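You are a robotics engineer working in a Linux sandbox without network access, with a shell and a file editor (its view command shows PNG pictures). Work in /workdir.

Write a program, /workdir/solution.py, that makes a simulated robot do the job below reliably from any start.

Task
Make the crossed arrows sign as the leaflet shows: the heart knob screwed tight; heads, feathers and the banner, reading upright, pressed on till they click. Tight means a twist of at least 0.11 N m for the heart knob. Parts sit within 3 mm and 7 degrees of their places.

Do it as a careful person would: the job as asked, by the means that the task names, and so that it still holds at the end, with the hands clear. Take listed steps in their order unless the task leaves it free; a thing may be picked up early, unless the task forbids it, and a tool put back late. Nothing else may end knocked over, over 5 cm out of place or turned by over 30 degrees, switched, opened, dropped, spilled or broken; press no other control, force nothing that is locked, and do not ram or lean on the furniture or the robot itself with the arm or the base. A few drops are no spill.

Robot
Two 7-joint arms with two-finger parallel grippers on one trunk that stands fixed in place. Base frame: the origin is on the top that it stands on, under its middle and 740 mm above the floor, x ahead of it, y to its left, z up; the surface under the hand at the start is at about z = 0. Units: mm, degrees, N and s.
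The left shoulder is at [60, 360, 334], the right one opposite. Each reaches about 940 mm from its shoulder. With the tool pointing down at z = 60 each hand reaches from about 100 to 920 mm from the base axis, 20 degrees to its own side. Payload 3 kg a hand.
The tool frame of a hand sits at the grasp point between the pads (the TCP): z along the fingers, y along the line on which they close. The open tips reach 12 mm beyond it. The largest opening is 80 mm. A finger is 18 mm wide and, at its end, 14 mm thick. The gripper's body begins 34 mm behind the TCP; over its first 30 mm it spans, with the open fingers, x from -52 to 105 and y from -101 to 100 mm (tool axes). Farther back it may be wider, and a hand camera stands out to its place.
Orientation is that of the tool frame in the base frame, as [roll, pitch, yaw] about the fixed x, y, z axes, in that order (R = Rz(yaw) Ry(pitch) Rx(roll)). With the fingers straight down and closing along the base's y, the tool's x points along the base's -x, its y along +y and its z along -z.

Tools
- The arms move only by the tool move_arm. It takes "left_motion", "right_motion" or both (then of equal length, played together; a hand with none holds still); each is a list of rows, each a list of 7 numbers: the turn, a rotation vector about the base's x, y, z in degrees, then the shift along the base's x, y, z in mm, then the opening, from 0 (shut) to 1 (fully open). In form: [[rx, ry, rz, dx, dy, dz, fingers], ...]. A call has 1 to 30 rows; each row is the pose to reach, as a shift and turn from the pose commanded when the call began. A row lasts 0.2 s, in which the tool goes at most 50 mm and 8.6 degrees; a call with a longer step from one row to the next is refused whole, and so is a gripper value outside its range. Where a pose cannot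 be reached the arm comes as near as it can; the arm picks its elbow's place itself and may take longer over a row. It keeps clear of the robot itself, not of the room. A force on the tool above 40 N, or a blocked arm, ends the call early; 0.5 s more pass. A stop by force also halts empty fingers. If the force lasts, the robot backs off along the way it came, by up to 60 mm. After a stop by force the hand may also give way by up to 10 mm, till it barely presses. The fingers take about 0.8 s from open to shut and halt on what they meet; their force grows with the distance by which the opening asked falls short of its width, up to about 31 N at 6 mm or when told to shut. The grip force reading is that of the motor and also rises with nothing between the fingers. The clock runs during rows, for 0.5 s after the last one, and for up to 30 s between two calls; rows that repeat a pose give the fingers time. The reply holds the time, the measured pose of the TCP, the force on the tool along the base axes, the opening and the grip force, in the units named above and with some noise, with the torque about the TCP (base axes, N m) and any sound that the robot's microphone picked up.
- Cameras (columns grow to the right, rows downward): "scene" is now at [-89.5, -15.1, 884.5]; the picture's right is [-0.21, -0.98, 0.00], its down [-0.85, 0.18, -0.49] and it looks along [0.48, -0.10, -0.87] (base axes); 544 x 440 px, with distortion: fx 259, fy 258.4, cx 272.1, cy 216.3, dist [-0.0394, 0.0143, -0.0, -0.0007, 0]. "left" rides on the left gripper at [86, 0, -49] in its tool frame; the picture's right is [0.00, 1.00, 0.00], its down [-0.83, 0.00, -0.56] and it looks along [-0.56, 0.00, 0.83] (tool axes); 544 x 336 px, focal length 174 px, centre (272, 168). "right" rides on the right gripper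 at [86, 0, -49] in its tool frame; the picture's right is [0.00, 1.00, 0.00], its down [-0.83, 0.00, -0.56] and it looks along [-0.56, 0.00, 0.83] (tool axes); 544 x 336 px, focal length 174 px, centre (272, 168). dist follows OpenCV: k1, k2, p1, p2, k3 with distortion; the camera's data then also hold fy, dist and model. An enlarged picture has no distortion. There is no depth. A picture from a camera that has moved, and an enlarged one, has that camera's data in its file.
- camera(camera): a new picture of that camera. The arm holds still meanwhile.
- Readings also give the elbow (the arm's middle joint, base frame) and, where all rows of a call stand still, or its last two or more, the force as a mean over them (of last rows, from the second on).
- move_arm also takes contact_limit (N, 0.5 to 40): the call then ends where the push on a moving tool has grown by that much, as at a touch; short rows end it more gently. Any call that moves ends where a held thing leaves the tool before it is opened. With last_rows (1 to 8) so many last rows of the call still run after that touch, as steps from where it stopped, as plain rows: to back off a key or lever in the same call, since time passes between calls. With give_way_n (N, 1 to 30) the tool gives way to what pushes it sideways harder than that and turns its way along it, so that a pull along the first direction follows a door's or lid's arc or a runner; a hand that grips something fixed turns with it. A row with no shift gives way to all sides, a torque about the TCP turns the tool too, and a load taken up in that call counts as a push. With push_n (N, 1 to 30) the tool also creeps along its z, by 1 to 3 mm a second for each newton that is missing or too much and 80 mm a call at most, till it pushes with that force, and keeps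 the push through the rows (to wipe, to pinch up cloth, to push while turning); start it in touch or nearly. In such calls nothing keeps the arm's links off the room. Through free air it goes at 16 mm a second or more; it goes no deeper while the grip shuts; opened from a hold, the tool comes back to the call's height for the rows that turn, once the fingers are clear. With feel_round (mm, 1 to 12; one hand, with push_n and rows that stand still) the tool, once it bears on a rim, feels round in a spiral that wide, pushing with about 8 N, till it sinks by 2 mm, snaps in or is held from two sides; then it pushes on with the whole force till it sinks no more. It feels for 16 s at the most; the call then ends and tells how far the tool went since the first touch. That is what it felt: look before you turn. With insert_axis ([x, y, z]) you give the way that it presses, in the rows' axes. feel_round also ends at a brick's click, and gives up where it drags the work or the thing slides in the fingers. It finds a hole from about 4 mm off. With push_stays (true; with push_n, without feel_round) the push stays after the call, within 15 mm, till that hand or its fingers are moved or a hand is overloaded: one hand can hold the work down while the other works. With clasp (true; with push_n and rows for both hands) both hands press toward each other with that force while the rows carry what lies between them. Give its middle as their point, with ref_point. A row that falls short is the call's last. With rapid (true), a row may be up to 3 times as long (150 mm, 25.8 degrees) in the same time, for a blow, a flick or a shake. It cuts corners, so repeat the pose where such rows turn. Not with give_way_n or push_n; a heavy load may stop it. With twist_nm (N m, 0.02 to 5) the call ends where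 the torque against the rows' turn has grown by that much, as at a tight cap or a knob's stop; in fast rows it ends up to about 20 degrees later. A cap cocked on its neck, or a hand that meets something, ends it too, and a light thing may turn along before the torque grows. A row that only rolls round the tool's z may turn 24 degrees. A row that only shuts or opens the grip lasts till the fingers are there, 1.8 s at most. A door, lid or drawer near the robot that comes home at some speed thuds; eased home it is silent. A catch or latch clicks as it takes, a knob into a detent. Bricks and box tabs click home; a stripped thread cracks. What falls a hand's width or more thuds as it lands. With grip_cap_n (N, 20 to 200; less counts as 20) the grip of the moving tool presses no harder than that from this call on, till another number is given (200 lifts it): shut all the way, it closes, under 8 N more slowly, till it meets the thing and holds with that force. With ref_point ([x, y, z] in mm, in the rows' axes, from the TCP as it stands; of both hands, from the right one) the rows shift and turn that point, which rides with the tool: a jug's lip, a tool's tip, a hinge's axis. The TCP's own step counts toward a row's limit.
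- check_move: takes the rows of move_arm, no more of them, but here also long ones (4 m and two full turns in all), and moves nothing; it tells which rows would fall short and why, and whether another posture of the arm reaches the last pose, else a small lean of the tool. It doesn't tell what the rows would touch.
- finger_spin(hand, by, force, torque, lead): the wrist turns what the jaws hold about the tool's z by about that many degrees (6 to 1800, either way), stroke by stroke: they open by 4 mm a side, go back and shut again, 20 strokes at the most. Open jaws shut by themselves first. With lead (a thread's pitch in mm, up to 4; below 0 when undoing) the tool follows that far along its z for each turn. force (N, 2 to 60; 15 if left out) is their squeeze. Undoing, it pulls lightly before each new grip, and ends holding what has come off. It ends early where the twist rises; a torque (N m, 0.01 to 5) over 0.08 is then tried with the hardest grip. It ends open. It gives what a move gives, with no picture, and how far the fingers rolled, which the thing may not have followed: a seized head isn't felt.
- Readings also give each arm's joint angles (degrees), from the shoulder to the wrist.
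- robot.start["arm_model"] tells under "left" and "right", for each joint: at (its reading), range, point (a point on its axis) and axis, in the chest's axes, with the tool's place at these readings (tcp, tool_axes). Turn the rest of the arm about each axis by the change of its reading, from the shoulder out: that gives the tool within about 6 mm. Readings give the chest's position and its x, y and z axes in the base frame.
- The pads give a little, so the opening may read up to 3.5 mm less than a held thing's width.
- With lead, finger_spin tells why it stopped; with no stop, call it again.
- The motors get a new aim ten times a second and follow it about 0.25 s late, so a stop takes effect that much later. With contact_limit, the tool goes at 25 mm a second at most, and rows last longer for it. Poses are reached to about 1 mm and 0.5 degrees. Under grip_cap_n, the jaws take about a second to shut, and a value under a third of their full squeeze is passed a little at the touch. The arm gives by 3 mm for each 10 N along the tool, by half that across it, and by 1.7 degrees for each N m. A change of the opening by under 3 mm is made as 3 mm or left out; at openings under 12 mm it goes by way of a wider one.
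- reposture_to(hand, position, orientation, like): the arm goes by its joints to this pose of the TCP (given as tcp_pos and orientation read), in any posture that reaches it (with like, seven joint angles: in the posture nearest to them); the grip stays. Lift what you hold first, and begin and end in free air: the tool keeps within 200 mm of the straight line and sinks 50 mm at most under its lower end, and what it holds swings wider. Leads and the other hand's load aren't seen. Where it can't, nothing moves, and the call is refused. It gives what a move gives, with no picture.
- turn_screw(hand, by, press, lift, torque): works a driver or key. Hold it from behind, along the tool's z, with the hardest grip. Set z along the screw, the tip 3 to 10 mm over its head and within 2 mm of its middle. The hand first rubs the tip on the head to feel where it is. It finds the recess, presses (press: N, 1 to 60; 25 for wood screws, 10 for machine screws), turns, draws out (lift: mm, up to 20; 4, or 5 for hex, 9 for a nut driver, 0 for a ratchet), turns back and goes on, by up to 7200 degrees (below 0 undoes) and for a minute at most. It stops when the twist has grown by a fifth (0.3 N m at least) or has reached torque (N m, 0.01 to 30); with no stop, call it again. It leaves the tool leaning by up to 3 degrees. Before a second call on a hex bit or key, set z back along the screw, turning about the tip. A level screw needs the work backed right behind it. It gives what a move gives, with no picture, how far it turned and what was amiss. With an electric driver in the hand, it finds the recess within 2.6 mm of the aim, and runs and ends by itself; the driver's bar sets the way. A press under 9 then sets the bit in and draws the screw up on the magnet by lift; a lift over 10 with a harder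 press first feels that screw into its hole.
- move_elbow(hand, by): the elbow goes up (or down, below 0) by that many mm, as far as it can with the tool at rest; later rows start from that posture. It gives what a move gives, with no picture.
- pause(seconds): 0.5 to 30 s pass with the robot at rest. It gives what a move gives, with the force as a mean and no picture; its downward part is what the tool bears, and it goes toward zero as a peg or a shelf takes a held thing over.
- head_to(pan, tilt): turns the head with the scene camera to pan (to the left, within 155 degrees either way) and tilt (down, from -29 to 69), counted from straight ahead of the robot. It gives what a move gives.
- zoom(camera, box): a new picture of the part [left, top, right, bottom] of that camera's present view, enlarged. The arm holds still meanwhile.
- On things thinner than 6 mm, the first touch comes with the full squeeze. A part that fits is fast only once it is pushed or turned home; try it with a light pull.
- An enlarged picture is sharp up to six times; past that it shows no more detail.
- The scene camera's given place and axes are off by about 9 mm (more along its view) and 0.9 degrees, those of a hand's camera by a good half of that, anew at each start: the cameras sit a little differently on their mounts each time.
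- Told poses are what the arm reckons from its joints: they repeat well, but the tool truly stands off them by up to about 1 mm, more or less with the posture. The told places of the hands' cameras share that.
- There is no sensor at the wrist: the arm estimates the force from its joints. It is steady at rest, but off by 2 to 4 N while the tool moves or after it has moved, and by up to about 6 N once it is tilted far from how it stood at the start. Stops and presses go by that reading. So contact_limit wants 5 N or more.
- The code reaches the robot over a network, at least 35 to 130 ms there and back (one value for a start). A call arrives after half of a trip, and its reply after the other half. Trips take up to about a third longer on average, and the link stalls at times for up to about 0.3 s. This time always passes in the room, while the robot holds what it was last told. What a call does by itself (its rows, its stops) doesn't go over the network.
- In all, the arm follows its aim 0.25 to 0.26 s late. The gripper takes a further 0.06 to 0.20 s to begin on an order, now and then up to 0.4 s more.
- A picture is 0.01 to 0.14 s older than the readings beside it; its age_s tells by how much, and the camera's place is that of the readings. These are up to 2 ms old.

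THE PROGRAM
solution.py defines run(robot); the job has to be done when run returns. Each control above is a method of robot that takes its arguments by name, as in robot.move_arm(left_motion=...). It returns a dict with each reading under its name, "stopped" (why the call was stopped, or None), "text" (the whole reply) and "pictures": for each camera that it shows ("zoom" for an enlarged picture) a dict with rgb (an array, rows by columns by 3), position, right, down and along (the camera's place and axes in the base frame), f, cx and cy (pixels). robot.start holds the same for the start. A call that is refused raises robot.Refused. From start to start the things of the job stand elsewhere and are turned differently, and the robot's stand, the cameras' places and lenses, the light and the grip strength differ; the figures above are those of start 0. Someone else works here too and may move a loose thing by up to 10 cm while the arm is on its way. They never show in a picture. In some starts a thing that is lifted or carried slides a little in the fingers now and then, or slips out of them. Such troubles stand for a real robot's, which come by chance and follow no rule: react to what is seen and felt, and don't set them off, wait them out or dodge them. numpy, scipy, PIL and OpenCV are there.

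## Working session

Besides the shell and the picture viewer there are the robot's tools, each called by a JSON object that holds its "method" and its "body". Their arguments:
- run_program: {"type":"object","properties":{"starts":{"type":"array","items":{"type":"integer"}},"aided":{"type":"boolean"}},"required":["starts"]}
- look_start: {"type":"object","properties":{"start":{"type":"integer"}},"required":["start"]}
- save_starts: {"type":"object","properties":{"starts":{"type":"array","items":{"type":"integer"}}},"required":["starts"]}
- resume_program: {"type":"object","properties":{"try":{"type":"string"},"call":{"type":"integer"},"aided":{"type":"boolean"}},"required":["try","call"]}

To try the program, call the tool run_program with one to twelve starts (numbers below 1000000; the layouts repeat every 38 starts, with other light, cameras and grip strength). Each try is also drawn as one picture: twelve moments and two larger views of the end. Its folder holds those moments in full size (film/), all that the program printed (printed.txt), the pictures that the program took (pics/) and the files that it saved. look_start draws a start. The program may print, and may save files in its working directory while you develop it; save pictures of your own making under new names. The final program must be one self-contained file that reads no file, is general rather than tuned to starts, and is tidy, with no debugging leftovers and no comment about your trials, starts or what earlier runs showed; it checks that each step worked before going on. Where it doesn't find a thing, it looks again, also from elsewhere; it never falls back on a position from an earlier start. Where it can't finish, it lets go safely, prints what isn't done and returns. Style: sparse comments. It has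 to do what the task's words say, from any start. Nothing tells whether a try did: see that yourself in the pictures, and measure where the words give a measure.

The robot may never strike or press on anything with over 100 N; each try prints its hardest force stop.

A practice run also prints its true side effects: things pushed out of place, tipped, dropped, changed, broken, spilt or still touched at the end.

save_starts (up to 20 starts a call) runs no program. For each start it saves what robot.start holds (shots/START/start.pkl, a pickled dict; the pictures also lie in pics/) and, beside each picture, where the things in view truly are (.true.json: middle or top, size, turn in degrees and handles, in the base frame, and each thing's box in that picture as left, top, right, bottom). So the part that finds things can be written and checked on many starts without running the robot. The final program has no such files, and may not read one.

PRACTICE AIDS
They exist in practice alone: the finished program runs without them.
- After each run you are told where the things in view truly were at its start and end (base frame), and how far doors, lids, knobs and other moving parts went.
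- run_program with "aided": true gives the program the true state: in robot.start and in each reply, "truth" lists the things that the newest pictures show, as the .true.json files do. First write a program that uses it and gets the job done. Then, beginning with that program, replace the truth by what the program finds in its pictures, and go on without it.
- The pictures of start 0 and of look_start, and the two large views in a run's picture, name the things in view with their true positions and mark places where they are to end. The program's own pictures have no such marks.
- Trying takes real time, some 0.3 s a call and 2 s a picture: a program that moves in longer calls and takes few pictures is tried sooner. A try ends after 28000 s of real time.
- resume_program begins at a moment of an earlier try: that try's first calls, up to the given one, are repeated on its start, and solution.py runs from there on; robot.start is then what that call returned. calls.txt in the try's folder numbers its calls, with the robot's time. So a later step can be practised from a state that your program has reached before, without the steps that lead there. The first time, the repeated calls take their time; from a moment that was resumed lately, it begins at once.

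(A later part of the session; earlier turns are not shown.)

```bash
cd /workdir; cat dev/src/f_drive.py
```

```text
GIVE = 0.3  # mm for each newton along the tool


def strides(a, b):
    """The largest change of a joint between each posture of a and each of b; the last joint counts little."""
    return (np.abs(a[:, None] - np.atleast_2d(b)) * (1, 1, 1, 1, 1, 1, 0.125)).max(2)


def between(A, B, share):
    T = A @ twist(untwist(inv(A) @ B) * share)
    T[:3, 3] = A[:3, 3] + share * (B[:3, 3] - A[:3, 3])
    return T


class Arm:
    """Moves one arm and takes its pictures. pose is where the hand is, aim where it was last told to be."""

    def __init__(self, robot, side, room, home):
        self.robot, self.side, self.home, self.other = robot, side, home, None
        self.chain = Chain(side, robot.start, room)
        self.base = self.chain.shoulder[:2]
        self.mount, self.calibrated, self.handicap = np.eye(4), False, 2.0
        self.opening, self.clicks = 80.0, 0
        self.dice, self.refused = np.random.default_rng(0), np.zeros((0, 7))
        self.read(robot.start)
        self.aim, self.parked, self.table, self.lens = self.pose, self.joints, None, None

    def read(self, reply):
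        self.pose = frame(*reply[self.side + '_tcp_pos'], *reply[self.side + '_orientation'][::-1])
        self.joints = np.array(reply[self.side + '_joint angles'], float)
        self.force = np.array(reply[self.side + '_wrist_force'], float)
        self.moment = np.array(reply[self.side + '_moment'], float)
        self.width = reply[self.side + '_width']

    def call(self, name, aim, **arguments):
        """Makes a call that is meant to end at aim; returns why it was stopped, if it was."""
        reply = getattr(self.robot, name)(**arguments)
        self.read(reply)
        self.other.read(reply)
        self.clicks += any(sound in str(reply.get('heard')) for sound in ('snap', 'click'))
        aim = at_height(aim, self.pose[2, 3])
        self.aim = raised(aim if max(apart(aim, self.pose)) < 1.3 else self.pose, -GIVE * self.force[2] * (self.force[2] > 6))
        return reply['stopped']

    def rest(self, seconds=0.5):
        self.call('pause', self.aim, seconds=seconds)

    # Postures.

    def obstacle(self):
        """The other arm, which stays parked while this one works."""
        return np.vstack([self.other.chain.balls(self.other.parked)[0], self.other.chain.foot])

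    def postures(self, T, near=None, stride=45):
        joints = self.chain.solve(T, min(9, stride / 5))
        joints = joints[(np.abs(joints[:, None] - self.refused).max(2) > 6).all(1)]
        if near is not None:
            joints = joints[(strides(joints, near) < stride).any(1)]
        cost = self.chain.strain(joints, self.obstacle()) if len(joints) else np.zeros(0)
        return joints[cost < np.inf], cost[cost < np.inf]

    def thread(self, poses, start=None, stride=42):
        """The easiest run of postures through the poses, and its cost; infinite if there is none."""
        layers, before, total = [], start, np.zeros(1)
        for T in poses:
            joints, strain = self.postures(T, before, stride)
            if not len(joints):
                return np.inf, None
            step = np.zeros((len(joints), 1)) if before is None else strides(joints, before) / stride
            sums = np.where(step < 1, total + step ** 2, np.inf)
            layers.append((joints, sums.argmin(1)))
            before, total = joints, sums.min(1) + strain
        run, index = [], total.argmin()
        for joints, parents in layers[::-1]:
            run.insert(0, joints[index])
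            index = parents[index]
        return total.min() / len(poses), run

    def ease(self, *poses):
        return self.thread(poses)[0]

    def above(self, T, dz):
        """The pose dz higher. Close to the arm's base it also lies further out, where the arm has room."""
        outward = T[:2, 3] - self.base
        shift = max(0, 215 - norm(outward)) * np.clip((T[2, 3] + dz - 45) / 50, 0, 1)
        return frame(*unit(outward) * shift, dz) @ T

    def ascent(self, T, dz):
        return [self.above(T, step) for step in (28, 52) if step < dz - 10] + [self.above(T, dz)]

    def course(self, first, last, start=None):
        """The easiest postures along the first poses, a level arc round the arm's base, and the last poses."""
        A, B = first[-1], last[0]
        ends = np.array([A[:2, 3], B[:2, 3]]) - self.base
        radii, bearings = norm(ends, axis=1), np.degrees(np.arctan2(ends[:, 1], ends[:, 0]))
        turn, best = heading(B @ inv(A)), (np.inf, None)
        for middle, spin in itertools.product((radii.mean(), 320, 420), (turn, turn - np.copysign(360, turn))):
            length = np.abs(radii - middle).sum() + np.radians(np.ptp(bearings)) * middle
            shares = np.linspace(0, 1, int(max(length / 35, abs(spin) / 15)) + 2)[1:-1]
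            way = [frame(yaw=spin * t) @ A for t in shares]
            for T, t in zip(way, shares):
                radius = np.interp(t, (0, 0.35, 0.65, 1), (radii[0], middle, middle, radii[1]))
                T[:3, 3] = apply(frame(*self.base, yaw=np.interp(t, (0, 1), bearings)), (radius, 0, max(A[2, 3], B[2, 3])))
            cost, run = self.thread([*first, *way, *last], start)
            best = min(best, (cost + len(way) / 25, run), key=lambda option: option[0])
            if best[0] < 2:
                break
        return best

    # Straight moves of the tool.

    def rows(self, poses):
        turns = Rotation.from_matrix([T[:3, :3] @ self.aim[:3, :3].T for T in poses]).as_rotvec(degrees=True)
        for before, turn in zip(turns, turns[1:]):
            turn[:] = min(turn, turn - 360 * unit(turn), key=lambda option: norm(option - before))
        shifts = [T[:3, 3] - self.aim[:3, 3] for T in poses]
        return {self.side + '_motion': np.c_[turns, shifts, np.full(len(poses), self.opening / 80)].tolist()}

    def steps(self, way, speed, spin):
        """Cuts a way into calls, each a list of poses that starts and ends gently."""
        way = [self.aim, *way]
        marks = np.cumsum([0] + [max(mm / speed, degrees / spin, 1e-6) for mm, degrees in map(apart, way, way[1:])])
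        cuts, calls = np.linspace(0, marks[-1], int(marks[-1] // 20) + 2), []
        for a, b in zip(cuts, cuts[1:]):
            pace = np.r_[0.5, np.ones(int(b - a)), 0.5] if b - a > 1 else np.ones(1)
            index = np.interp(a + (b - a) * np.cumsum(pace) / pace.sum(), marks, np.arange(len(way)))
            calls.append([between(way[int(i)], way[int(i) + 1], i % 1) for i in index.clip(0, len(way) - 1 - 1e-9)])
        return calls

    def can_follow(self, *way):
        """Whether the arm can be left to pick its own postures along the way."""
        try:
            return self.joints[3] < 163 and 'would fall short' not in self.robot.check_move(**self.rows(way))['text']
        except self.robot.Refused:
            return False

    def glide(self, *way, speed=30.0, **options):
        """Follows straight lines through the poses, speed mm to a row; returns why it was stopped, if it was."""
        if self.can_follow(*way):
            for poses in self.steps(way, speed, 7):
                stopped = self.call('move_arm', poses[-1], **self.rows(poses), **options)
                if stopped:
                    return stopped
            if 'push_n' in options or max(apart(self.aim, way[-1])) < 3.5:
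                return None
            way = way[-1:]
        return self.inch(way, min(3 * speed, 20), options.get('contact_limit', np.inf))

    def inch(self, way, size, contact_limit=np.inf):
        poses, force = sum(self.steps(way, size, size / 2), []), self.force[2]
        return self.follow(poses, 6 + 0.7 * size, lambda: self.force[2] - force > contact_limit)

    def follow(self, poses, stride, enough=bool, push=0.0):
        """Passes through the poses by short joint moves, in postures that the arm would not pick itself."""
        poses = list(poses)
        for _ in range(8):
            try:
                for like in self.thread(poses, self.joints, stride)[1] or ():
                    stopped = self.reposture(at_height(poses[0], self.pose[2, 3] - GIVE * push) if push else poses[0], like)
                    if stopped or enough():
                        return stopped or 'touch'
                    poses.pop(0)
            except self.robot.Refused:
                continue
            break
        if poses:
            raise Trouble(f'the {self.side} arm cannot move that way')

    def go(self, *way, speed=30.0):
        """A move through free air that has to arrive."""
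        stopped = self.glide(*way, speed=speed)
        if not stopped and max(apart(self.pose, way[-1])) > 1.3:
            stopped = self.glide(way[-1], speed=speed)
        if stopped or max(apart(self.pose, way[-1])) > 2:
            raise Trouble(f'the {self.side} hand did not arrive ({stopped or "out of reach"})')

    def rise(self, height, speed=30.0):
        if self.pose[2, 3] < height - 5:
            self.go(*self.ascent(self.aim, height - self.aim[2, 3]), speed=speed)

    def lower(self, goal, speed=1.0):
        """Creeps to the pose; returns how far above it the hand met something."""
        if self.glide(goal, speed=speed, contact_limit=8) and self.force[2] < 6:
            self.glide(goal, speed=speed, contact_limit=8)
        return self.pose[2, 3] - goal[2, 3]

    def push(self, force, seconds=2.0):
        if self.can_follow(raised(self.aim, -GIVE * force)):
            return self.call('move_arm', self.aim, **self.rows([self.aim] * int(5 * seconds)), push_n=force)
        for _ in range(4):
            if self.force[2] < force - 3:
                self.inch([raised(self.aim, GIVE * (self.force[2] - force))], 4)

    def unload(self):
        """Eases off a push, so that the hand stays where it is when it lets go."""
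        for _ in range(2):
            if self.force[2] > 6:
                self.glide(at_height(self.aim, self.pose[2, 3]), speed=2)

    def grip(self, opening):
        self.opening = float(np.clip(opening, 0, 80))
        self.call('move_arm', self.aim, **self.rows([self.aim] * 2))

    # Moves by the joints.

    def reposture(self, T, like):
        angles = Rotation.from_matrix(T[:3, :3]).as_euler('xyz', degrees=True)
        try:
            return self.call('reposture_to', T, hand=self.side, position=T[:3, 3].tolist(), orientation=angles.tolist(), like=like.tolist())
        except self.robot.Refused:
            self.refused = np.vstack([self.refused[-60:], like])
            raise

    def route(self, goal, margin):
        """Postures to pass through so that straight joint moves stay clear; None if none are found."""
        start, other = self.joints, self.obstacle()
        least = np.minimum((margin, 15, 115), np.min(self.chain.clearances(np.array([start, goal]), other), 1) - 2)

        def clear(a, b):
            joints = np.linspace(a, b, int(np.abs(b - a).max() / 4) + 3)
            return (self.chain.frames(joints)[:, 7, 2, 3].min() > 88
                    and (np.min(self.chain.clearances(joints, other), 1) > least).all())

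        if clear(start, goal):
            return [goal]
        for scatter, count in itertools.product((15, 30, 50), (1, 2)):
            middles = np.linspace(start, goal, count + 2)[1:-1]
            vias = (middles + self.dice.normal(0, scatter, (60, 1, 7))).clip(self.chain.low + 5, self.chain.high - 5)
            for via in sorted(vias, key=lambda via: norm(via - middles)):
                if all(map(clear, [start, *via], [*via, goal])):
                    return [*via, goal]
        return None

    def swing(self, goal):
        """A straight joint move, in pieces along which the tool strays little."""
        path = self.chain.frames(np.linspace(self.joints, goal, 11))[:, 7]
        ends = path[[0, -1], :3, 3]
        stray = norm(path[:, :3, 3] - np.linspace(*ends, 11), axis=1).max()
        if stray > 150 or path[:, 2, 3].min() < ends[:, 2].min() - 35:
            self.swing((self.joints + goal) / 2)
            return self.swing(goal)
        stopped = self.reposture(path[-1], goal)
        if stopped:
            raise Trouble(f'the {self.side} arm was stopped ({stopped})')

    def travel(self, goal, like=None):
        """Takes the hand to a pose in free air by its joints, in an easy posture."""
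        self.rise(100)
        joints, cost = self.postures(goal)
        cost = cost + norm(joints - self.joints, axis=1) / 200 if like is None else norm(joints - like, axis=1) / 20 + cost / 4
        for margin in (10, 20, 35, 10, 20):
            if not np.isfinite(cost).any():
                break
            choice = joints[cost.argmin()]
            cost[norm(joints - choice, axis=1) < 1.2 * margin] = np.inf
            try:
                for posture in self.route(choice, margin) or ():
                    self.swing(posture)
            except self.robot.Refused:
                continue
            if max(apart(self.pose, goal)) < 5:
                return
        raise Trouble(f'the {self.side} arm found no way')

    def carry(self, *last):
        """Takes the load to the first of these poses, in a posture that suits the others; low and level if it can."""
        mm, degrees = apart(self.pose, last[0])
        if mm < 40 and degrees < 20 and self.can_follow(*last):
            return self.go(last[0])
        for _ in range(6):
            run = self.course([self.pose], last, self.joints)[1]
            if run is None:
                break
            run = run[1:len(run) - len(last) + 1]
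            try:
                while run:
                    count = next((n for n in range(min(len(run), 6), 1, -1) if self.keeps_level(run[n - 1])), 1)
                    self.swing_level(run[count - 1])
                    run = run[count:]
                return
            except self.robot.Refused:
                continue
        high = self.above(last[0], 55)
        run = self.thread([high, *last])[1]
        if run is None:
            raise Trouble(f'the {self.side} arm cannot bring its load there')
        self.rise(high[2, 3])
        self.travel(high, run[0])
        self.go(last[0])

    def keeps_level(self, goal):
        joints = np.linspace(self.joints, goal, 15)
        path = self.chain.frames(joints)[:, 7]
        sag = path[:, 2, 3] - path[[0, -1], 2, 3].min()
        clear = np.min(self.chain.clearances(joints, self.obstacle())) > 8
        return clear and -3 < sag.min() and sag.max() < 20 and np.ptp(path[:, 2, 2]) < 0.002

    def swing_level(self, goal):
        if np.abs(goal - self.joints).max() > 13 and not self.keeps_level(goal):
            middle = (self.joints + goal) / 2
            joints = self.chain.solve(between(self.pose, self.chain.frames(goal)[0, 7], 0.5), 1.5)
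            joints = joints[strides(joints, middle)[:, 0] < 0.3 * np.abs(goal - self.joints).max()]
            if len(joints):
                self.swing_level(joints[norm(joints - middle, axis=1).argmin()])
                return self.swing_level(goal)
        self.swing(goal)

    def park(self):
        if max(apart(self.pose, self.home)) > 10:
            self.travel(self.home)
        self.parked = self.joints

    def picture(self, points=None):
        """The hand camera's whole picture, or the enlarged part of it that holds these points."""
        hand = (self.pose, self.width)
        if points is None:
            self.lens = View(self.robot.camera(camera=self.side)['pictures'][self.side], self.table, self.mount, hand)
            self.lens_offset, self.table = inv(self.pose) @ self.lens.told, self.lens.table
            if self.calibrated:
                self.chain.room.update(self.lens)
            return self.lens
        self.lens.told = self.pose @ self.lens_offset
        self.lens.place(self.mount)
        return View(enlarged(self.robot, self.side, self.lens, points), self.table, self.mount, hand)


def enlarged(robot, camera, whole, points):
    pixels = whole.project(np.asarray(points, float)).clip(0, whole.size)
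    low, high = pixels.min(0), pixels.max(0)
    half = whole.size / 2 * np.clip(((high - low + 8) / whole.size).max(), 1 / 6, 1)
    middle = ((low + high) / 2).clip(half, whole.size - half)
    corners = np.r_[np.floor(middle - half), np.ceil(middle + half)].clip(0, np.tile(whole.size, 2))
    return robot.zoom(camera=camera, box=[int(c) for c in corners])['pictures']['zoom']
```

```bash
cd /workdir; cat dev/src/g_look.py
```

```text
# ---------------------------------------------------------------- the kit, and where it is

TILTS = 0, 15, 30, 45, -10, -20


class Thing:
    """A part of the kit. It belongs at seat, in its host's frame.

    Grips are given as (x, y, turn); spare ones and tilted ones only serve to lay it elsewhere.
    Handles are places on its top where fingertips can press.
    """

    def __init__(self, name, shape, colour, handles, host=None, seat=None, grips=(), spare=()):
        self.name, self.shape, self.colour, self.host, self.seat = name, shape, colour, host, seat
        self.handles = np.c_[handles, shape.height_at(np.array(handles))]
        self.pose, self.placed, self.done = None, False, False
        self.doubts, self.decoys, self.relays, self.seen_closely = Counter(), [], 0, False
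        self.grips = []
        pad = lattice((-9, -50), (9, 50), 0.2)
        for (x, y, yaw), half_turn, tilt in itertools.product([*grips, *spare], (0, 180), TILTS):
            level = frame(x, y, 0, yaw + half_turn)
            across = pad[shape.height_at(apply(level, pad)) > 0][:, 1]
            height = 26 if shape is KNOB else 2 + tip_depth(tilt)
            pose = level @ tool(0, (across.min() + across.max()) / 2, height, 0, tilt)
            self.grips.append(Grip(pose, np.ptp(across) + 0.6, tilt, (x, y, yaw) in grips and not tilt))

    def goal(self):
        return self.host.pose @ self.seat

    def in_place(self, pose):
        """Whether it would stand on its pegs or its stud in this pose, home or not."""
        off = inv(self.goal()) @ pose
        if self.shape is KNOB:
            return norm(off[:2, 3]) < 6 and -10 < off[2, 3] < 2 and lean(off) < 10
        return norm(off[:2, 3]) < 2.8 and -4 < off[2, 3] < 6 and lean(off) < 6 and abs(heading(off)) < 4


def tip_depth(tilt):
    """How far the fingertips reach below the TCP."""
    return 12 * np.cos(np.radians(tilt)) + 9 * np.sin(np.radians(abs(tilt)))


def kit():
    """The sign, and its parts in the leaflet's order."""
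    sign = Thing('sign', SIGN, PINK, arc(0, 0, 85, n=4))
    arrows = [('white', WHITE, SHAFTS[0], 45), ('brown', BROWN, SHAFTS[1], 135)]
    shafts = [Thing(f'{name} shaft', shape, colour, [(-25, 0), (25, 0), (50, 0)], sign, frame(z=18, yaw=yaw),
                    [(x, 0, 0) for x in (-20, 20, -55, 55)], [(-77, 0, 0), (85, 0, 0)])
              for name, colour, shape, yaw in arrows]
    knob = Thing('heart knob', KNOB, RED, [(0, 0), (-12, 8), (12, 8), (0, -12)], sign, frame(z=38, yaw=29),
                 [(0, 0, 45), (0, 0, 135)], [(0, 0, 0), (0, 0, 90), (7, 7, 45), (-7, 7, 135)])
    heads = [Thing(f'{name} head', HEAD, colour, [(-11, 0), (12, 0), (-18, 13), (-18, -13)], shaft, frame(95.5, 0, 14),
                   [(-20, 0, 0)], [(0, 0, 90), (-19, 0, 27), (-19, 0, -27), (8, 0, 0)])
             for (name, colour, _, _), shaft in zip(arrows, shafts)]
    feathers = [Thing(f'{name} feather', FEATHER, colour, [(8, 0), (28, 0), (-20, 12), (-20, -12)], shaft, frame(-85, 0, 14),
                      [(8, 0, 0)], [(0, 0, 90), (-10, 0, 0), (-26, 0, 0), (22, 0, 0)])
                for (name, colour, _, _), shaft in zip(arrows, shafts)]
    banner = Thing('banner', BANNER, BLACK, [(0, 0), (-25, 0), (25, 0)], sign, frame(0, -92, 18),
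                   [(0, 0, 0)], [(-26, 0, 0), (26, 0, 0)])
    return sign, [*shafts, knob, *heads, *feathers, banner]


class Bench:
    """Keeps track of the room and the kit by the cameras."""
    LOW, HIGH = np.array([0, -950]), np.array([700, 500])

    def __init__(self, robot):
        self.robot, self.room = robot, Room()
        self.sign, self.parts = kit()
        self.arms = [Arm(robot, 'right', self.room, tool(270, -835, 330, 114)), Arm(robot, 'left', self.room, tool(380, 450, 400))]
        self.arms[0].other, self.arms[1].other = self.arms[::-1]

    def assembly(self):
        return [self.sign] + [part for part in self.parts if part.placed]

    def cover(self, thing):
        return [(other.shape, other.pose) for other in self.assembly() if other is not thing and other.pose is not None]

    def put(self, thing, pose):
        """Notes a thing's pose; what is mounted on it goes along."""
        for part in self.parts:
            if part.placed and part.host is thing:
                self.put(part, pose @ inv(thing.pose) @ part.pose)
        thing.pose = pose

    def match(self, thing, guess, views, loose):
        """The best fit near a rough guess, over the turns that its outline leaves open."""
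        spread = (10, 10, 4 * loose, loose, loose, 10)
        if thing is self.sign:
            mounted = [(part.shape, part.colour, inv(thing.pose) @ part.pose) for part in self.assembly()[1:]]
            T, score = sign_turn(fit(SIGN, guess, views, (10, 10, 4 * loose, loose / 4, loose / 4, 0), reach=8)[0], views, mounted), -1
            for x, y in ((0, 0), (0, 0), (2.5, 0), (-2.5, 0), (0, 2.5), (0, -2.5)):
                if score < 0.85:
                    guess = frame(*T[:3, 3], heading(T)) @ frame(x, y)
                    found = fit(SIGN, guess, views, (*spread[:5], 2), [(shape, guess @ seat) for shape, _, seat in mounted], 4)
                    T, score = max((T, score), found, key=lambda found: found[1])
            return T, score
        turns = range(0, 360, 30) if thing.shape is KNOB else (0,)
        T, score = max((fit(thing.shape, guess @ frame(yaw=turn), views, spread, self.cover(thing), 7) for turn in turns), key=lambda found: found[1])
        if thing.shape is BANNER:
            view = max(views, key=lambda view: view.shows(view.project(apply(T, BANNER.corners))).sum())
            T = T @ frame(yaw=180 * (lettering(T, view) < 0))
        if thing.shape in SHAFTS:
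            T, score = fit(thing.shape, shaft_ends(T, views, thing.colour), views, spread, self.cover(thing), 4)
        return T, score

    def recognise(self, thing, views, low=LOW, high=HIGH, arm=None):
        """Looks for a thing in these pictures, and closer with the arm's camera. True if it is found."""
        best, found = {SIGN: 1.15, KNOB: 1.62}.get(thing.shape, 1.33), None
        loose = 0.0 if arm and arm.calibrated else 1.0
        taken = [other.pose[:2, 3] for other in self.assembly() if other is not thing and other.shape is thing.shape]
        for guess, patch in sightings(thing.shape, thing.colour, views, low, high):
            if patch + 1 < best or any(norm(guess[:2, 3] - at) < 25 for at in taken + thing.decoys * (arm is None)):
                continue
            close = [arm.picture(apply(guess, thing.shape.corners * (1.25, 1.25, 1)))] if arm else views
            T, score = self.match(thing, guess, close, loose)
            if arm: print('   saw', thing.name, xyz(T), round(patch, 2), round(score, 2))  # DEBUG
            if patch + score > best and score > 0.55:
                best, found = patch + score, T
                if best > 1.6:
                    break
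        if found is not None:
            if thing.pose is None or apart(thing.pose, found)[0] > 35:
                thing.doubts.clear()
            self.put(thing, flat(found))
            thing.seen_closely = not loose
        return found is not None

    def observe(self, arm, thing, radius=130):
        """Finds a thing anew near its last place, from where the arm is."""
        around = thing.pose[:2, 3]
        reach = radius + thing.shape.radius
        view = arm.picture()
        return self.recognise(thing, [view], around - reach, around + reach, arm) or self.aslant(arm, thing, view)

    def aslant(self, arm, thing, view):
        """Looks for a part that is not flat on the table: in its seat, on the sign or across something. True if found."""
        if thing is self.sign or not arm.calibrated:
            return False
        shape, guesses, places = thing.shape, [thing.pose] * bool(thing.pose[2, 3]), [(thing.pose, 5)]
        if self.refine(self.sign, [view], reach=6.0):
            guesses.append(thing.goal())
            places = [(self.sign.pose, 18), (self.sign.pose, 30), *places]
        for T, z in places:
            guesses += [guess for guess, _ in sightings(shape, thing.colour, [view], T[:2, 3] - 170, T[:2, 3] + 170, z, 2)]
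        turns = range(0, 360, 60) if shape is KNOB else (0, 180) if shape in SHAFTS else (0,)
        slants = [(0, 0), *arc(0, 0, min(14, 700 / shape.radius), n=4)]
        found, best = None, 0.8 if shape is KNOB else 0.7
        for guess in guesses:
            close = [arm.picture(apply(guess, shape.corners * (1.3, 1.3, 1)))]
            for yaw, slant in itertools.product(turns, slants):
                T = guess @ frame(0, 0, 0, yaw, *slant)
                for reach in (9, 4):
                    T, score = fit(shape, T, close, (8, 8, 6, 10, 10, 20), self.cover(thing), reach)
                if score > best and -3 < T[2, 3] < 65 and self.coloured(thing, T, close) > 0.6:
                    found, best = T, score
            print('   aslant', thing.name, found is not None and xyz(inv(self.sign.pose) @ found), round(best, 2))  # DEBUG
            if best > 0.92:
                break
        if found is not None:
            thing.pose = flat(found) if found[2, 3] < 3 and lean(found) < 4 else found
            thing.seen_closely, thing.placed = True, thing.in_place(found)
        return found is not None

    def coloured(self, thing, T, views):
        """The share of a thing's top that shows its colour."""
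        points = lattice(thing.shape.low, thing.shape.high, 3).reshape(-1, 3)
        points[:, 2] = thing.shape.height_at(points)
        found, seen = sample(views, apply(T, points[points[:, 2] > 0]))
        return found[seen, thing.colour].sum() / max(1, seen.sum())

    def refine(self, thing, views, spread=(3, 3, 0.3, 0.1, 0.1, 2), reach=4.0, load=()):
        """Fits a thing where it is thought to be. True if it is there."""
        T, score = fit(thing.shape, thing.pose, views, spread, [*self.cover(thing), *load], reach)
        print('      fit', thing.name, xyz(inv(thing.pose) @ T), round(score, 2))  # DEBUG
        there = score > (0.48 if thing is self.sign else 0.55)
        if there:
            self.put(thing, T if thing.pose[2, 3] else flat(T))
        return there

    def survey(self, things):
        """Looks over the whole table with the scene camera and the parked right hand. Returns what is not found."""
        for arm in sorted(self.arms, key=lambda arm: np.allclose(arm.joints, arm.parked, atol=1)):
            arm.park()
        self.robot.head_to(pan=-15, tilt=62)
        whole = View(self.robot.camera(camera='scene')['pictures']['scene'])
        views = [View(enlarged(self.robot, 'scene', whole, np.c_[box(x, x + 395, y, y + 340), np.zeros(4)]), whole.table)
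                 for x in (0, 395) for y in (-930, -590, -250, 90)]
        if not self.room.table.any():
            self.room.survey([whole, *views])
        missing = [thing for thing in things if not self.recognise(thing, views)]
        if missing:
            view = self.arms[0].picture()
            missing = [thing for thing in missing if not self.recognise(thing, [view], arm=self.arms[0])]
        return missing

    def use(self, arm):
        arm.other.park()
        return arm

    def vantages(self, point, height, arms=None):
        """Poses from which a hand camera sees this point well, the easiest first."""
        options = []
        for arm, yaw, back in itertools.product(arms or self.arms, range(0, 360, 30), (0.3, 0.7)):
            T = frame(*point, yaw=yaw) @ tool(50 - back * height, 0, height)
            options.append((arm.ease(T) + 2 * back + arm.handicap + max(apart(arm.pose, T)) / 400, arm, T))
        return [option[1:] for option in sorted(options, key=lambda option: option[0]) if option[0] < np.inf]

    def tour(self, thing, count=3):
        """Takes a hand camera to a few sides of a thing's last place, and yields the arm at each."""
        used = []
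        for arm, T in self.vantages(thing.pose[:2, 3], 190):
            if len(used) < count and all(apart(T, other)[1] > 80 for other in used):
                used.append(T)
                try:
                    if not arm.calibrated and thing is not self.sign:
                        self.calibrate(arm)
                    self.use(arm).travel(T)
                except Trouble:
                    continue
                yield arm

    def search(self, thing):
        """Looks near the last place, then over the whole table, then from above patch by patch."""
        if thing.pose is not None:
            if any(self.observe(arm, thing, 200) for arm in self.tour(thing)):
                return
            thing.decoys.append(thing.pose[:2, 3])
        if not self.survey([thing]):
            return
        for x, y in itertools.product((200, 480), (-260, -520, -780, 0, 260)):
            over_table = self.room.bare(lattice((x - 150, y - 150), (x + 150, y + 150), 10)).mean() > 0.1
            for arm, T in self.vantages((x, y), 290)[:int(over_table)]:
                self.use(arm).travel(T)
                if self.recognise(thing, [arm.picture()], arm=arm):
                    return
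        raise Trouble(f'the {thing.name} is nowhere to be seen')

    def calibrate(self, arm):
        """Finds how the hand camera really sits, from three sides of the sign."""
        seen, arm.handicap = [], arm.handicap + 3
        options = [frame(yaw=yaw) @ tool(-back, side, z) for yaw in range(0, 360, 30) for back, side, z in ((35, 40, 170), (70, -40, 210), (150, 0, 210))]
        for _ in range(9):
            poses = [frame(*self.sign.pose[:2, 3]) @ T for T in options]
            costs = [arm.ease(T) + norm(option[:2, 3]) / 100 + sum(4 * max(0, 1 - apart(T, view.hand[0])[1] / 110) for view, _ in seen)
                     for T, option in zip(poses, options)]
            if min(costs) == np.inf:
                break
            options.pop(int(np.argmin(costs)))
            self.use(arm).travel(poses[np.argmin(costs)])
            if not self.observe(arm, self.sign):
                seen = []
                self.search(self.sign)
                continue
            view = arm.picture(apply(self.sign.pose, SIGN.corners))
            T, score = self.match(self.sign, self.sign.pose, [view], 1.0)
            T, score = fit(SIGN, T, [view], (5, 5, 5, 1, 1, 1), self.cover(self.sign), 1.5)
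            seen = seen[-2:] + [(view, T)] * int(score > 0.7)
            if len(seen) == 3 and self.solve_mount(arm, seen):
                return
        raise Trouble(f'the {arm.side} camera could not be calibrated')

    def solve_mount(self, arm, seen):
        rim, guess = np.c_[arc(0, 0, 110, n=8), np.full(8, 18)], self.sign.pose

        def misses(p):
            sign = apply(guess @ frame(p[6], p[7], 0, p[8]), rim)
            off = [apply(view.told @ twist(p[:6]) @ inv(view.pose) @ T, rim) - sign for view, T in seen]
            return np.r_[np.ravel(off), p[:6] / (6, 6, 6, 0.7, 0.7, 0.7)]

        p = optimize.least_squares(misses, np.zeros(9)).x
        error = np.abs(misses(p)[:-6]).max()
        print('   mount', arm.side, p[:6].round(2), round(error, 2))  # DEBUG
        if error < 0.8:
            arm.mount, arm.calibrated, arm.handicap = twist(p[:6]), True, 0.0
            self.put(self.sign, guess @ frame(p[6], p[7], 0, p[8]))
            self.sign.seen_closely = True
            arm.picture()
        return arm.calibrated
```

```bash
cd /workdir; sed -n 1,330p dev/src/h_job.py
```

```text
# ---------------------------------------------------------------- the job

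CARRY, HOVER, LOOK, ON_STUD = 66.0, 47.0, 90.0, 34.5
UNDERSIDE = [(x, y, -35) for x in (-20, 20) for y in range(-100, 101, 25)] + [(x, y, -49) for x in (-52, 80, 95, 111) for y in (-14, 14)]


def about(T, axis, angle):
    return frame(*axis[:2], yaw=angle) @ frame(*-axis[:2]) @ T


def fingertips(grip, near, far):
    """Points under the fingers, between these distances from the part's sides, in the part's frame."""
    side = lattice((-9, grip.width / 2 + near), (9, grip.width / 2 + far), 3).reshape(-1, 3)
    return apply(flat(grip.pose), np.vstack([side, -side]))


def covers(shape, margin, points):
    within = (points[..., :2] > shape.low - margin) & (points[..., :2] < shape.high + margin)
    return within.all(-1) & (norm(points[..., :2], axis=-1) < shape.radius + margin)


def footprint(shape, margin):
    points = lattice(shape.low - margin + 1, shape.high + margin, 6)
    return points[covers(shape, margin, points)]


class Job(Bench):
    def __init__(self, robot):
        super().__init__(robot)
        self.held = None

    # Planning.

    def seating(self, part, grip_pose, goal):
        """The hand's poses from above a part's seat down to it; for the knob, on into its first quarter turn."""
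        T = goal @ grip_pose
        turns = (-30, -60, -90) if part.shape is KNOB else ()
        return [raised(T, CARRY - goal[2, 3]), T, *[about(T, goal[:3, 3], angle) for angle in turns]]

    def seat_costs(self, part, goal):
        return {(arm, i): arm.ease(*self.seating(part, grip.pose, goal)) + self.sign.doubts[part, arm, i]
                for arm in self.arms for i, grip in enumerate(part.grips) if grip.mounts}

    def cramped(self, T):
        """Whether a tilted hand hangs low over something."""
        low = apply(T, UNDERSIDE)
        over_sign = norm(low[:, :2] - self.sign.pose[:2, 3], axis=1) < 135
        return ((low[:, 2] < 28) & ~self.room.bare(low) | (low[:, 2] < 45) & over_sign).any()

    def fitted(self, part, pose, grip):
        """The grip, set higher where the part lies on other things so that the fingertips clear them; None if they can't."""
        if not pose[2, 3]:
            return grip
        tips = apply(levelled(pose), fingertips(grip, 2, 20))
        floor = [apply(pose, (*grip.pose[:2, 3], 0))[2]]
        for other in (self.sign, *self.parts):
            if other is not part and other.pose is not None:
                tops = other.shape.height_at(apply(inv(other.pose), tips))
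                floor.extend(tops[tops > 0] + other.pose[2, 3])
        lift = max(0, max(floor) + 2 + tip_depth(0) - grip.pose[2, 3] - floor[0])
        if grip.tilt or lift > (5 if part.shape.height < 12 else 9):
            return None
        return grip._replace(pose=raised(grip.pose, lift + floor[0] - pose[2, 3]), mounts=False)

    def grasps(self, part, pose, extra):
        """The ways to take a part from this pose, the easiest first; extra gives what each costs afterwards."""
        options = []
        for (arm, i), cost in extra.items():
            grip = self.fitted(part, pose, part.grips[i])
            if grip is None or cost == np.inf or self.cramped(T := levelled(pose) @ grip.pose):
                continue
            if pose is part.pose:
                cost += part.doubts[arm, i] + min(1.0, max(apart(arm.pose, arm.above(T, LOOK))) / 100)
                cost += 0 if pose[2, 3] else 6 * (1 - self.room.bare(apply(pose, fingertips(grip, 8, 20))).mean())
            cost += arm.ease(T, *arm.ascent(T, LOOK)) + arm.handicap
            options.append((cost + abs(grip.tilt) / 15 + abs(grip.pose[0, 3]) / 40, arm, i))
        return sorted((option for option in options if option[0] < np.inf), key=lambda option: option[0])

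    def any_grasps(self, part, pose):
        return self.grasps(part, pose, {(arm, i): 0.0 for arm in self.arms for i in range(len(part.grips))})

    def spots(self, part, arm, grip, start, seats=None):
        """Bare places near start to lay a part down; with seats, only those from which it can be mounted with ease."""
        points = np.vstack([footprint(part.shape, 22), fingertips(grip, 15, 27)])
        places = lattice((120, -760), (480, 340), 40).reshape(-1, 3)
        poses = [(norm(place[:2] - start[:2, 3]) + abs(turn), frame(*place, heading(start) + turn))
                 for place in places if self.room.bare(place) for turn in (0, 45, -45, 90, -90)]
        for _, pose in sorted(poses, key=lambda option: option[0]):
            T = pose @ grip.pose
            if self.room.bare(apply(pose, points)).all() and not self.cramped(T) and arm.ease(raised(T, CARRY), T) < 4:
                if seats is None or any(cost < min(seats.values()) + 5.5 for cost, *_ in self.grasps(part, pose, seats)):
                    yield pose

    def plan(self, part, seats):
        """Which arm and grip take the part, in which posture, and where it is laid down first if it can't go straight on."""
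        ways = [(np.inf, None)]

        def consider(cost, arm, i, spot):
            grip = self.fitted(part, part.pose, part.grips[i])
            T = levelled(part.pose) @ grip.pose
            first = [T, *arm.ascent(T, CARRY - part.pose[2, 3])]
            last = self.seating(part, grip.pose, part.goal()) if spot is None else [raised(spot @ grip.pose, CARRY), spot @ grip.pose]
            arm.chain.load(part.shape, inv(grip.pose))
            level = arm.course(first, last)[1]
            run = level or arm.thread(first)[1]
            arm.chain.load()
            if run:
                ways.append((cost + 6 * (not level), (arm, i, run[len(first) - 1], spot)))
            ways.sort(key=lambda way: way[0])

        for cost, arm, i in [] if part.pose[2, 3] else self.grasps(part, part.pose, seats)[:6]:
            if cost < ways[0][0]:
                consider(cost, arm, i, None)
        detour = min(seats.values()) + 6 + 3 * part.relays
        for cost, arm, i in self.any_grasps(part, part.pose)[:3] if detour < ways[0][0] else []:
            if cost + detour < ways[0][0]:
                for spot in itertools.islice(self.spots(part, arm, part.grips[i], part.pose, seats), 4):
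                    consider(cost + detour, arm, i, spot)
                    if ways[0][0] <= cost + detour:
                        break
        return ways[0][1]

    def presses(self, thing, *shifts):
        """The ways to set the shut fingertips on a thing and go along with these shifts, the easiest first."""
        options = []
        tilts = (0,) if thing.shape in (SIGN, KNOB) or thing.placed else (0, -20, 45)
        handles = thing.handles[:1] if thing.placed else thing.handles
        for arm, (i, handle), yaw, tilt in itertools.product(self.arms, enumerate(handles), range(0, 360, 30), tilts):
            edge = 9 * np.sign(tilt) * np.cos(np.radians(tilt)) - 12 * np.sin(np.radians(tilt))
            local = frame(*handle, yaw) @ tool(-edge, 0, tip_depth(tilt), 0, tilt)
            T = thing.pose @ local
            way = [T, *[shift @ T for shift in shifts]]
            if not any(map(self.cramped, way)):
                cost = arm.ease(*way[::-1], *arm.ascent(T, LOOK)) + arm.handicap + abs(tilt) / 8
                options.append((cost + thing.doubts[arm, i, yaw, tilt] + norm(handle[:2]) / 30, (arm, i, yaw, tilt), local))
        return sorted((option for option in options if option[0] < np.inf), key=lambda option: option[0])

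    def shifts(self, thing, cost_at):
        """Short shifts over bare table that bring a thing to an easier place, the best first."""
        options = []
        for length in (30, 45, 70, 100):
            for x, y in arc(0, 0, length, n=12):
                swept = np.vstack([apply(frame(x * t, y * t) @ thing.pose, footprint(thing.shape, 6)) for t in (0.33, 0.67, 1)])
                swept = swept[~covers(thing.shape, 12, apply(inv(thing.pose), swept))]
                if (~self.room.bare(swept)).sum() <= 0.03 * len(swept):
                    options.append((cost_at(frame(x, y) @ thing.pose) + length / 25, frame(x, y)))
            if any(cost < length / 25 + 3.5 for cost, _ in options):
                break
        return [shift for cost, shift in sorted(options, key=lambda option: option[0]) if cost < min(cost_at(thing.pose), 99)]

    # Handling.

    def approach(self, arm, T, *onward):
        """Takes the hand to where it looks down on the pose T, in a posture that suits T and the poses after it."""
        run = arm.thread([*arm.ascent(T, LOOK)[::-1], T, *onward])[1]
        self.use(arm).travel(arm.above(T, LOOK), run and run[0])

    def drag(self, thing, cost_at):
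        """Slides a thing under the shut fingertips to an easier place. False if there is no way to."""
        for shift in self.shifts(thing, cost_at)[:3]:
            for _, key, local in self.presses(thing, between(np.eye(4), shift, 0.5), shift)[:1]:
                arm, T = key[0], thing.pose @ local
                if not arm.calibrated:
                    self.calibrate(arm)
                    return True
                thing.doubts[key] += 3
                self.approach(arm, T, shift @ T)
                before = thing.pose
                if not self.observe(arm, thing):
                    self.search(thing)
                elif apart(before, thing.pose)[0] < 10:
                    self.slide(arm, thing, thing.pose @ local, shift)
                return True
        return False

    def slide(self, arm, thing, T, shift):
        arm.grip(0)
        arm.go(arm.above(T, 52), raised(T, 16))
        if not self.refine(thing, [arm.picture()]):
            thing.seen_closely = False
            raise Trouble(f'the {thing.name} is no longer there')
        if arm.lower(raised(T, -0.5)) > 3:
            raise Trouble(f'something is in the way over the {thing.name}')
        arm.push(10)
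        start, thing.seen_closely = arm.pose, False
        arm.glide(shift @ arm.aim, speed=4, push_n=10)
        print('   slid', thing.name, xyz(shift), xyz(arm.pose) - xyz(start), arm.force)  # DEBUG
        arm.unload()
        self.put(thing, frame(*(arm.pose - start)[:2, 3]) @ thing.pose)
        arm.go(raised(arm.aim, 15))
        arm.rise(LOOK + 20)
        self.observe(arm, thing)

    def take(self, arm, part, i):
        grip = self.fitted(part, part.pose, part.grips[i])
        part.doubts[arm, i] += 3
        if grip is None:
            raise Trouble(f'the fingers have no room beside the {part.name}')
        arm.grip(grip.width + 10)
        arm.go(*arm.ascent(levelled(part.pose) @ grip.pose, LOOK)[1::-1])
        view = arm.picture(apply(part.pose, part.shape.corners * 1.2))
        if not self.refine(part, [view]) or part.shape is BANNER and lettering(part.pose, view) < 0:
            part.seen_closely = False
            raise Trouble(f'the {part.name} no longer lies as it did')
        T = levelled(part.pose) @ grip.pose
        arm.go(raised(T, 24))
        if arm.lower(T, 1.5) > 2:
            raise Trouble(f'something is in the way beside the {part.name}')
        self.clasp(arm, part, grip)
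        print('   grip', part.name, arm.side, i, arm.width, xyz(inv(T) @ arm.pose), arm.force, arm.joints.round())  # DEBUG
        if not part.pose[2, 3]:
            self.room.table[self.room.cells(*apply(part.pose, lattice(part.shape.low, part.shape.high, 2)).T[:2])] = True
        arm.chain.load(part.shape, self.in_hand)
        arm.go(*arm.ascent(T, CARRY - part.pose[2, 3]), speed=12)
        part.doubts.clear()

    def clasp(self, arm, part, grip):
        arm.grip(0)
        self.held, self.in_hand = (arm, part, grip), inv(grip.pose)
        self.check_grip()

    def check_grip(self):
        arm, part, grip = self.held
        if abs(arm.width + 1 - grip.width) > (3.5 if grip.mounts else 8):
            raise Trouble(f'the {part.name} is not held as it should be')

    def weigh_up(self, views):
        """Measures how the held part lies in the hand."""
        arm, part, grip = self.held
        self.check_grip()
        for spread, reach in (((2, 1, 1, 0.7, 2, 1), 3.0), ((8, 2, 4, 3, 10, 3), 8.0)):
            T, score = fit(part.shape, arm.pose @ self.in_hand, views, spread, self.cover(part), reach)
            print('      held', xyz(grip.pose @ inv(arm.pose) @ T), round(score, 2))  # DEBUG
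            mm, degrees = apart(T @ grip.pose, arm.pose)
            if score > 0.55 and mm < 12 and degrees < 12:
                self.in_hand = inv(arm.pose) @ T
                return
        raise Trouble(f'the {part.name} has slid too far in the fingers')

    def let_go(self, clearance=10):
        """Opens the hand where it is and lifts it clear."""
        arm, part, grip = self.held
        part.pose, part.seen_closely, self.held = arm.pose @ self.in_hand, False, None
        if not part.placed:
            part.pose = flat(part.pose)
        arm.chain.load()
        arm.unload()
        arm.grip(max(arm.width, grip.width) + clearance)
        arm.go(raised(arm.aim, 22), speed=6)
        arm.rise(arm.pose[2, 3] + LOOK - 22)

    def lay(self, spots):
        """Lays the held part on the first of these spots that it can get to and that is still bare."""
        arm, part, grip = self.held
        for spot in spots:
            T = spot @ inv(self.in_hand)
            if arm.ease(raised(T, CARRY), T) == np.inf:
                continue
            arm.carry(raised(T, CARRY), T)
            before = self.room.table.copy()
            view = arm.picture()
            points = apply(spot, footprint(part.shape, 5))
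            hidden = view.hidden(points, [(part.shape, raised(arm.pose @ self.in_hand, dz)) for dz in (-4, 0, 4)])
            bare = self.room.bare(points[~hidden])
            self.room.table |= before
            if (~bare).sum() > 0.15 * len(points):
                self.room.table[self.room.cells(*points[~hidden][~bare].T[:2])] = False
                continue
            arm.go(raised(T, 30))
            arm.lower(raised(T, -0.3))
            return self.let_go()
        raise Trouble(f'there is no room to lay down the {part.name}')

    # Mounting.

    def line_up(self):
        """Brings the held part exactly over its seat, going by pictures that show both."""
        arm, part, _ = self.held
        for _ in range(4):
            arm.carry(*self.seating(part, inv(self.in_hand), part.goal()))
            self.check_grip()
            if self.refine(self.sign, [arm.picture()], reach=6.0, load=[(part.shape, arm.pose @ self.in_hand)]):
                break
            arm.rise(210)
            if not self.observe(arm, self.sign):
                self.sign.seen_closely = False
                raise Trouble('the sign is no longer there')
        views = [arm.lens]
        for attempt in range(5):
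            near = part.shape.corners[np.abs(part.shape.corners[:, 0]) < 50]
            wanted = np.vstack([apply(part.goal(), np.c_[box(-50, 50, -25, 25), np.zeros(4)]), apply(arm.pose @ self.in_hand, near)])
            views = [arm.picture()] * bool(attempt) + views[:not attempt]
            views.append(arm.picture(wanted))
            self.weigh_up(views)
            load = [(part.shape, arm.pose @ self.in_hand)]
            if not self.refine(self.sign, views, (2, 2, 0.5, 0.1, 0.1, 1), 3.0, load):
                raise Trouble(f'the seat of the {part.name} is not to be seen')
            if part.host.placed:
                self.refine(part.host, views, (0.7, 0.7, 0.3, 0.1, 0.1, 0.7), 1.5, load)
            goal = flat(part.goal(), HOVER)
            T = goal @ inv(self.in_hand)
            print('    off', xyz(inv(goal) @ arm.pose @ self.in_hand))  # DEBUG
            if max(apart(arm.pose, T)) < 1.8:
                return at_height(goal, self.height(part)) @ inv(self.in_hand)
            arm.go(T, speed=8)
        raise Trouble(f'the {part.name} could not be lined up')

    def height(self, part):
        return part.seat[2, 3] + (self.height(part.host) if part.host.host else 0)

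    def insert(self, arm, part, T, radius):
        """Lowers the held part onto its pegs, and tries round about where it lands on their tips. True once it is on."""
        limit, above = 6 if part.shape in (HEAD, FEATHER, BANNER) else 2.5, raised(T, HOVER - self.height(part))
        for x, y in [(0, 0), *arc(0, 0, radius, n=int(4.5 * radius) * (part.shape not in SHAFTS))]:
            arm.go(frame(x, y) @ above, speed=4)
            short = arm.lower(frame(x, y, -0.5) @ T)
            print('    short', round(short, 2), arm.force, xyz(inv(T) @ arm.pose), arm.joints[3])  # DEBUG
            if short < limit:
                return True
            arm.unload()
            arm.go(at_height(arm.aim, above[2, 3]), speed=4)
        return False

    def attach(self):
        arm, part, _ = self.held
        clicks = arm.clicks
        for radius in (1.2, 2.1, 1.2):
            T = self.line_up()
```

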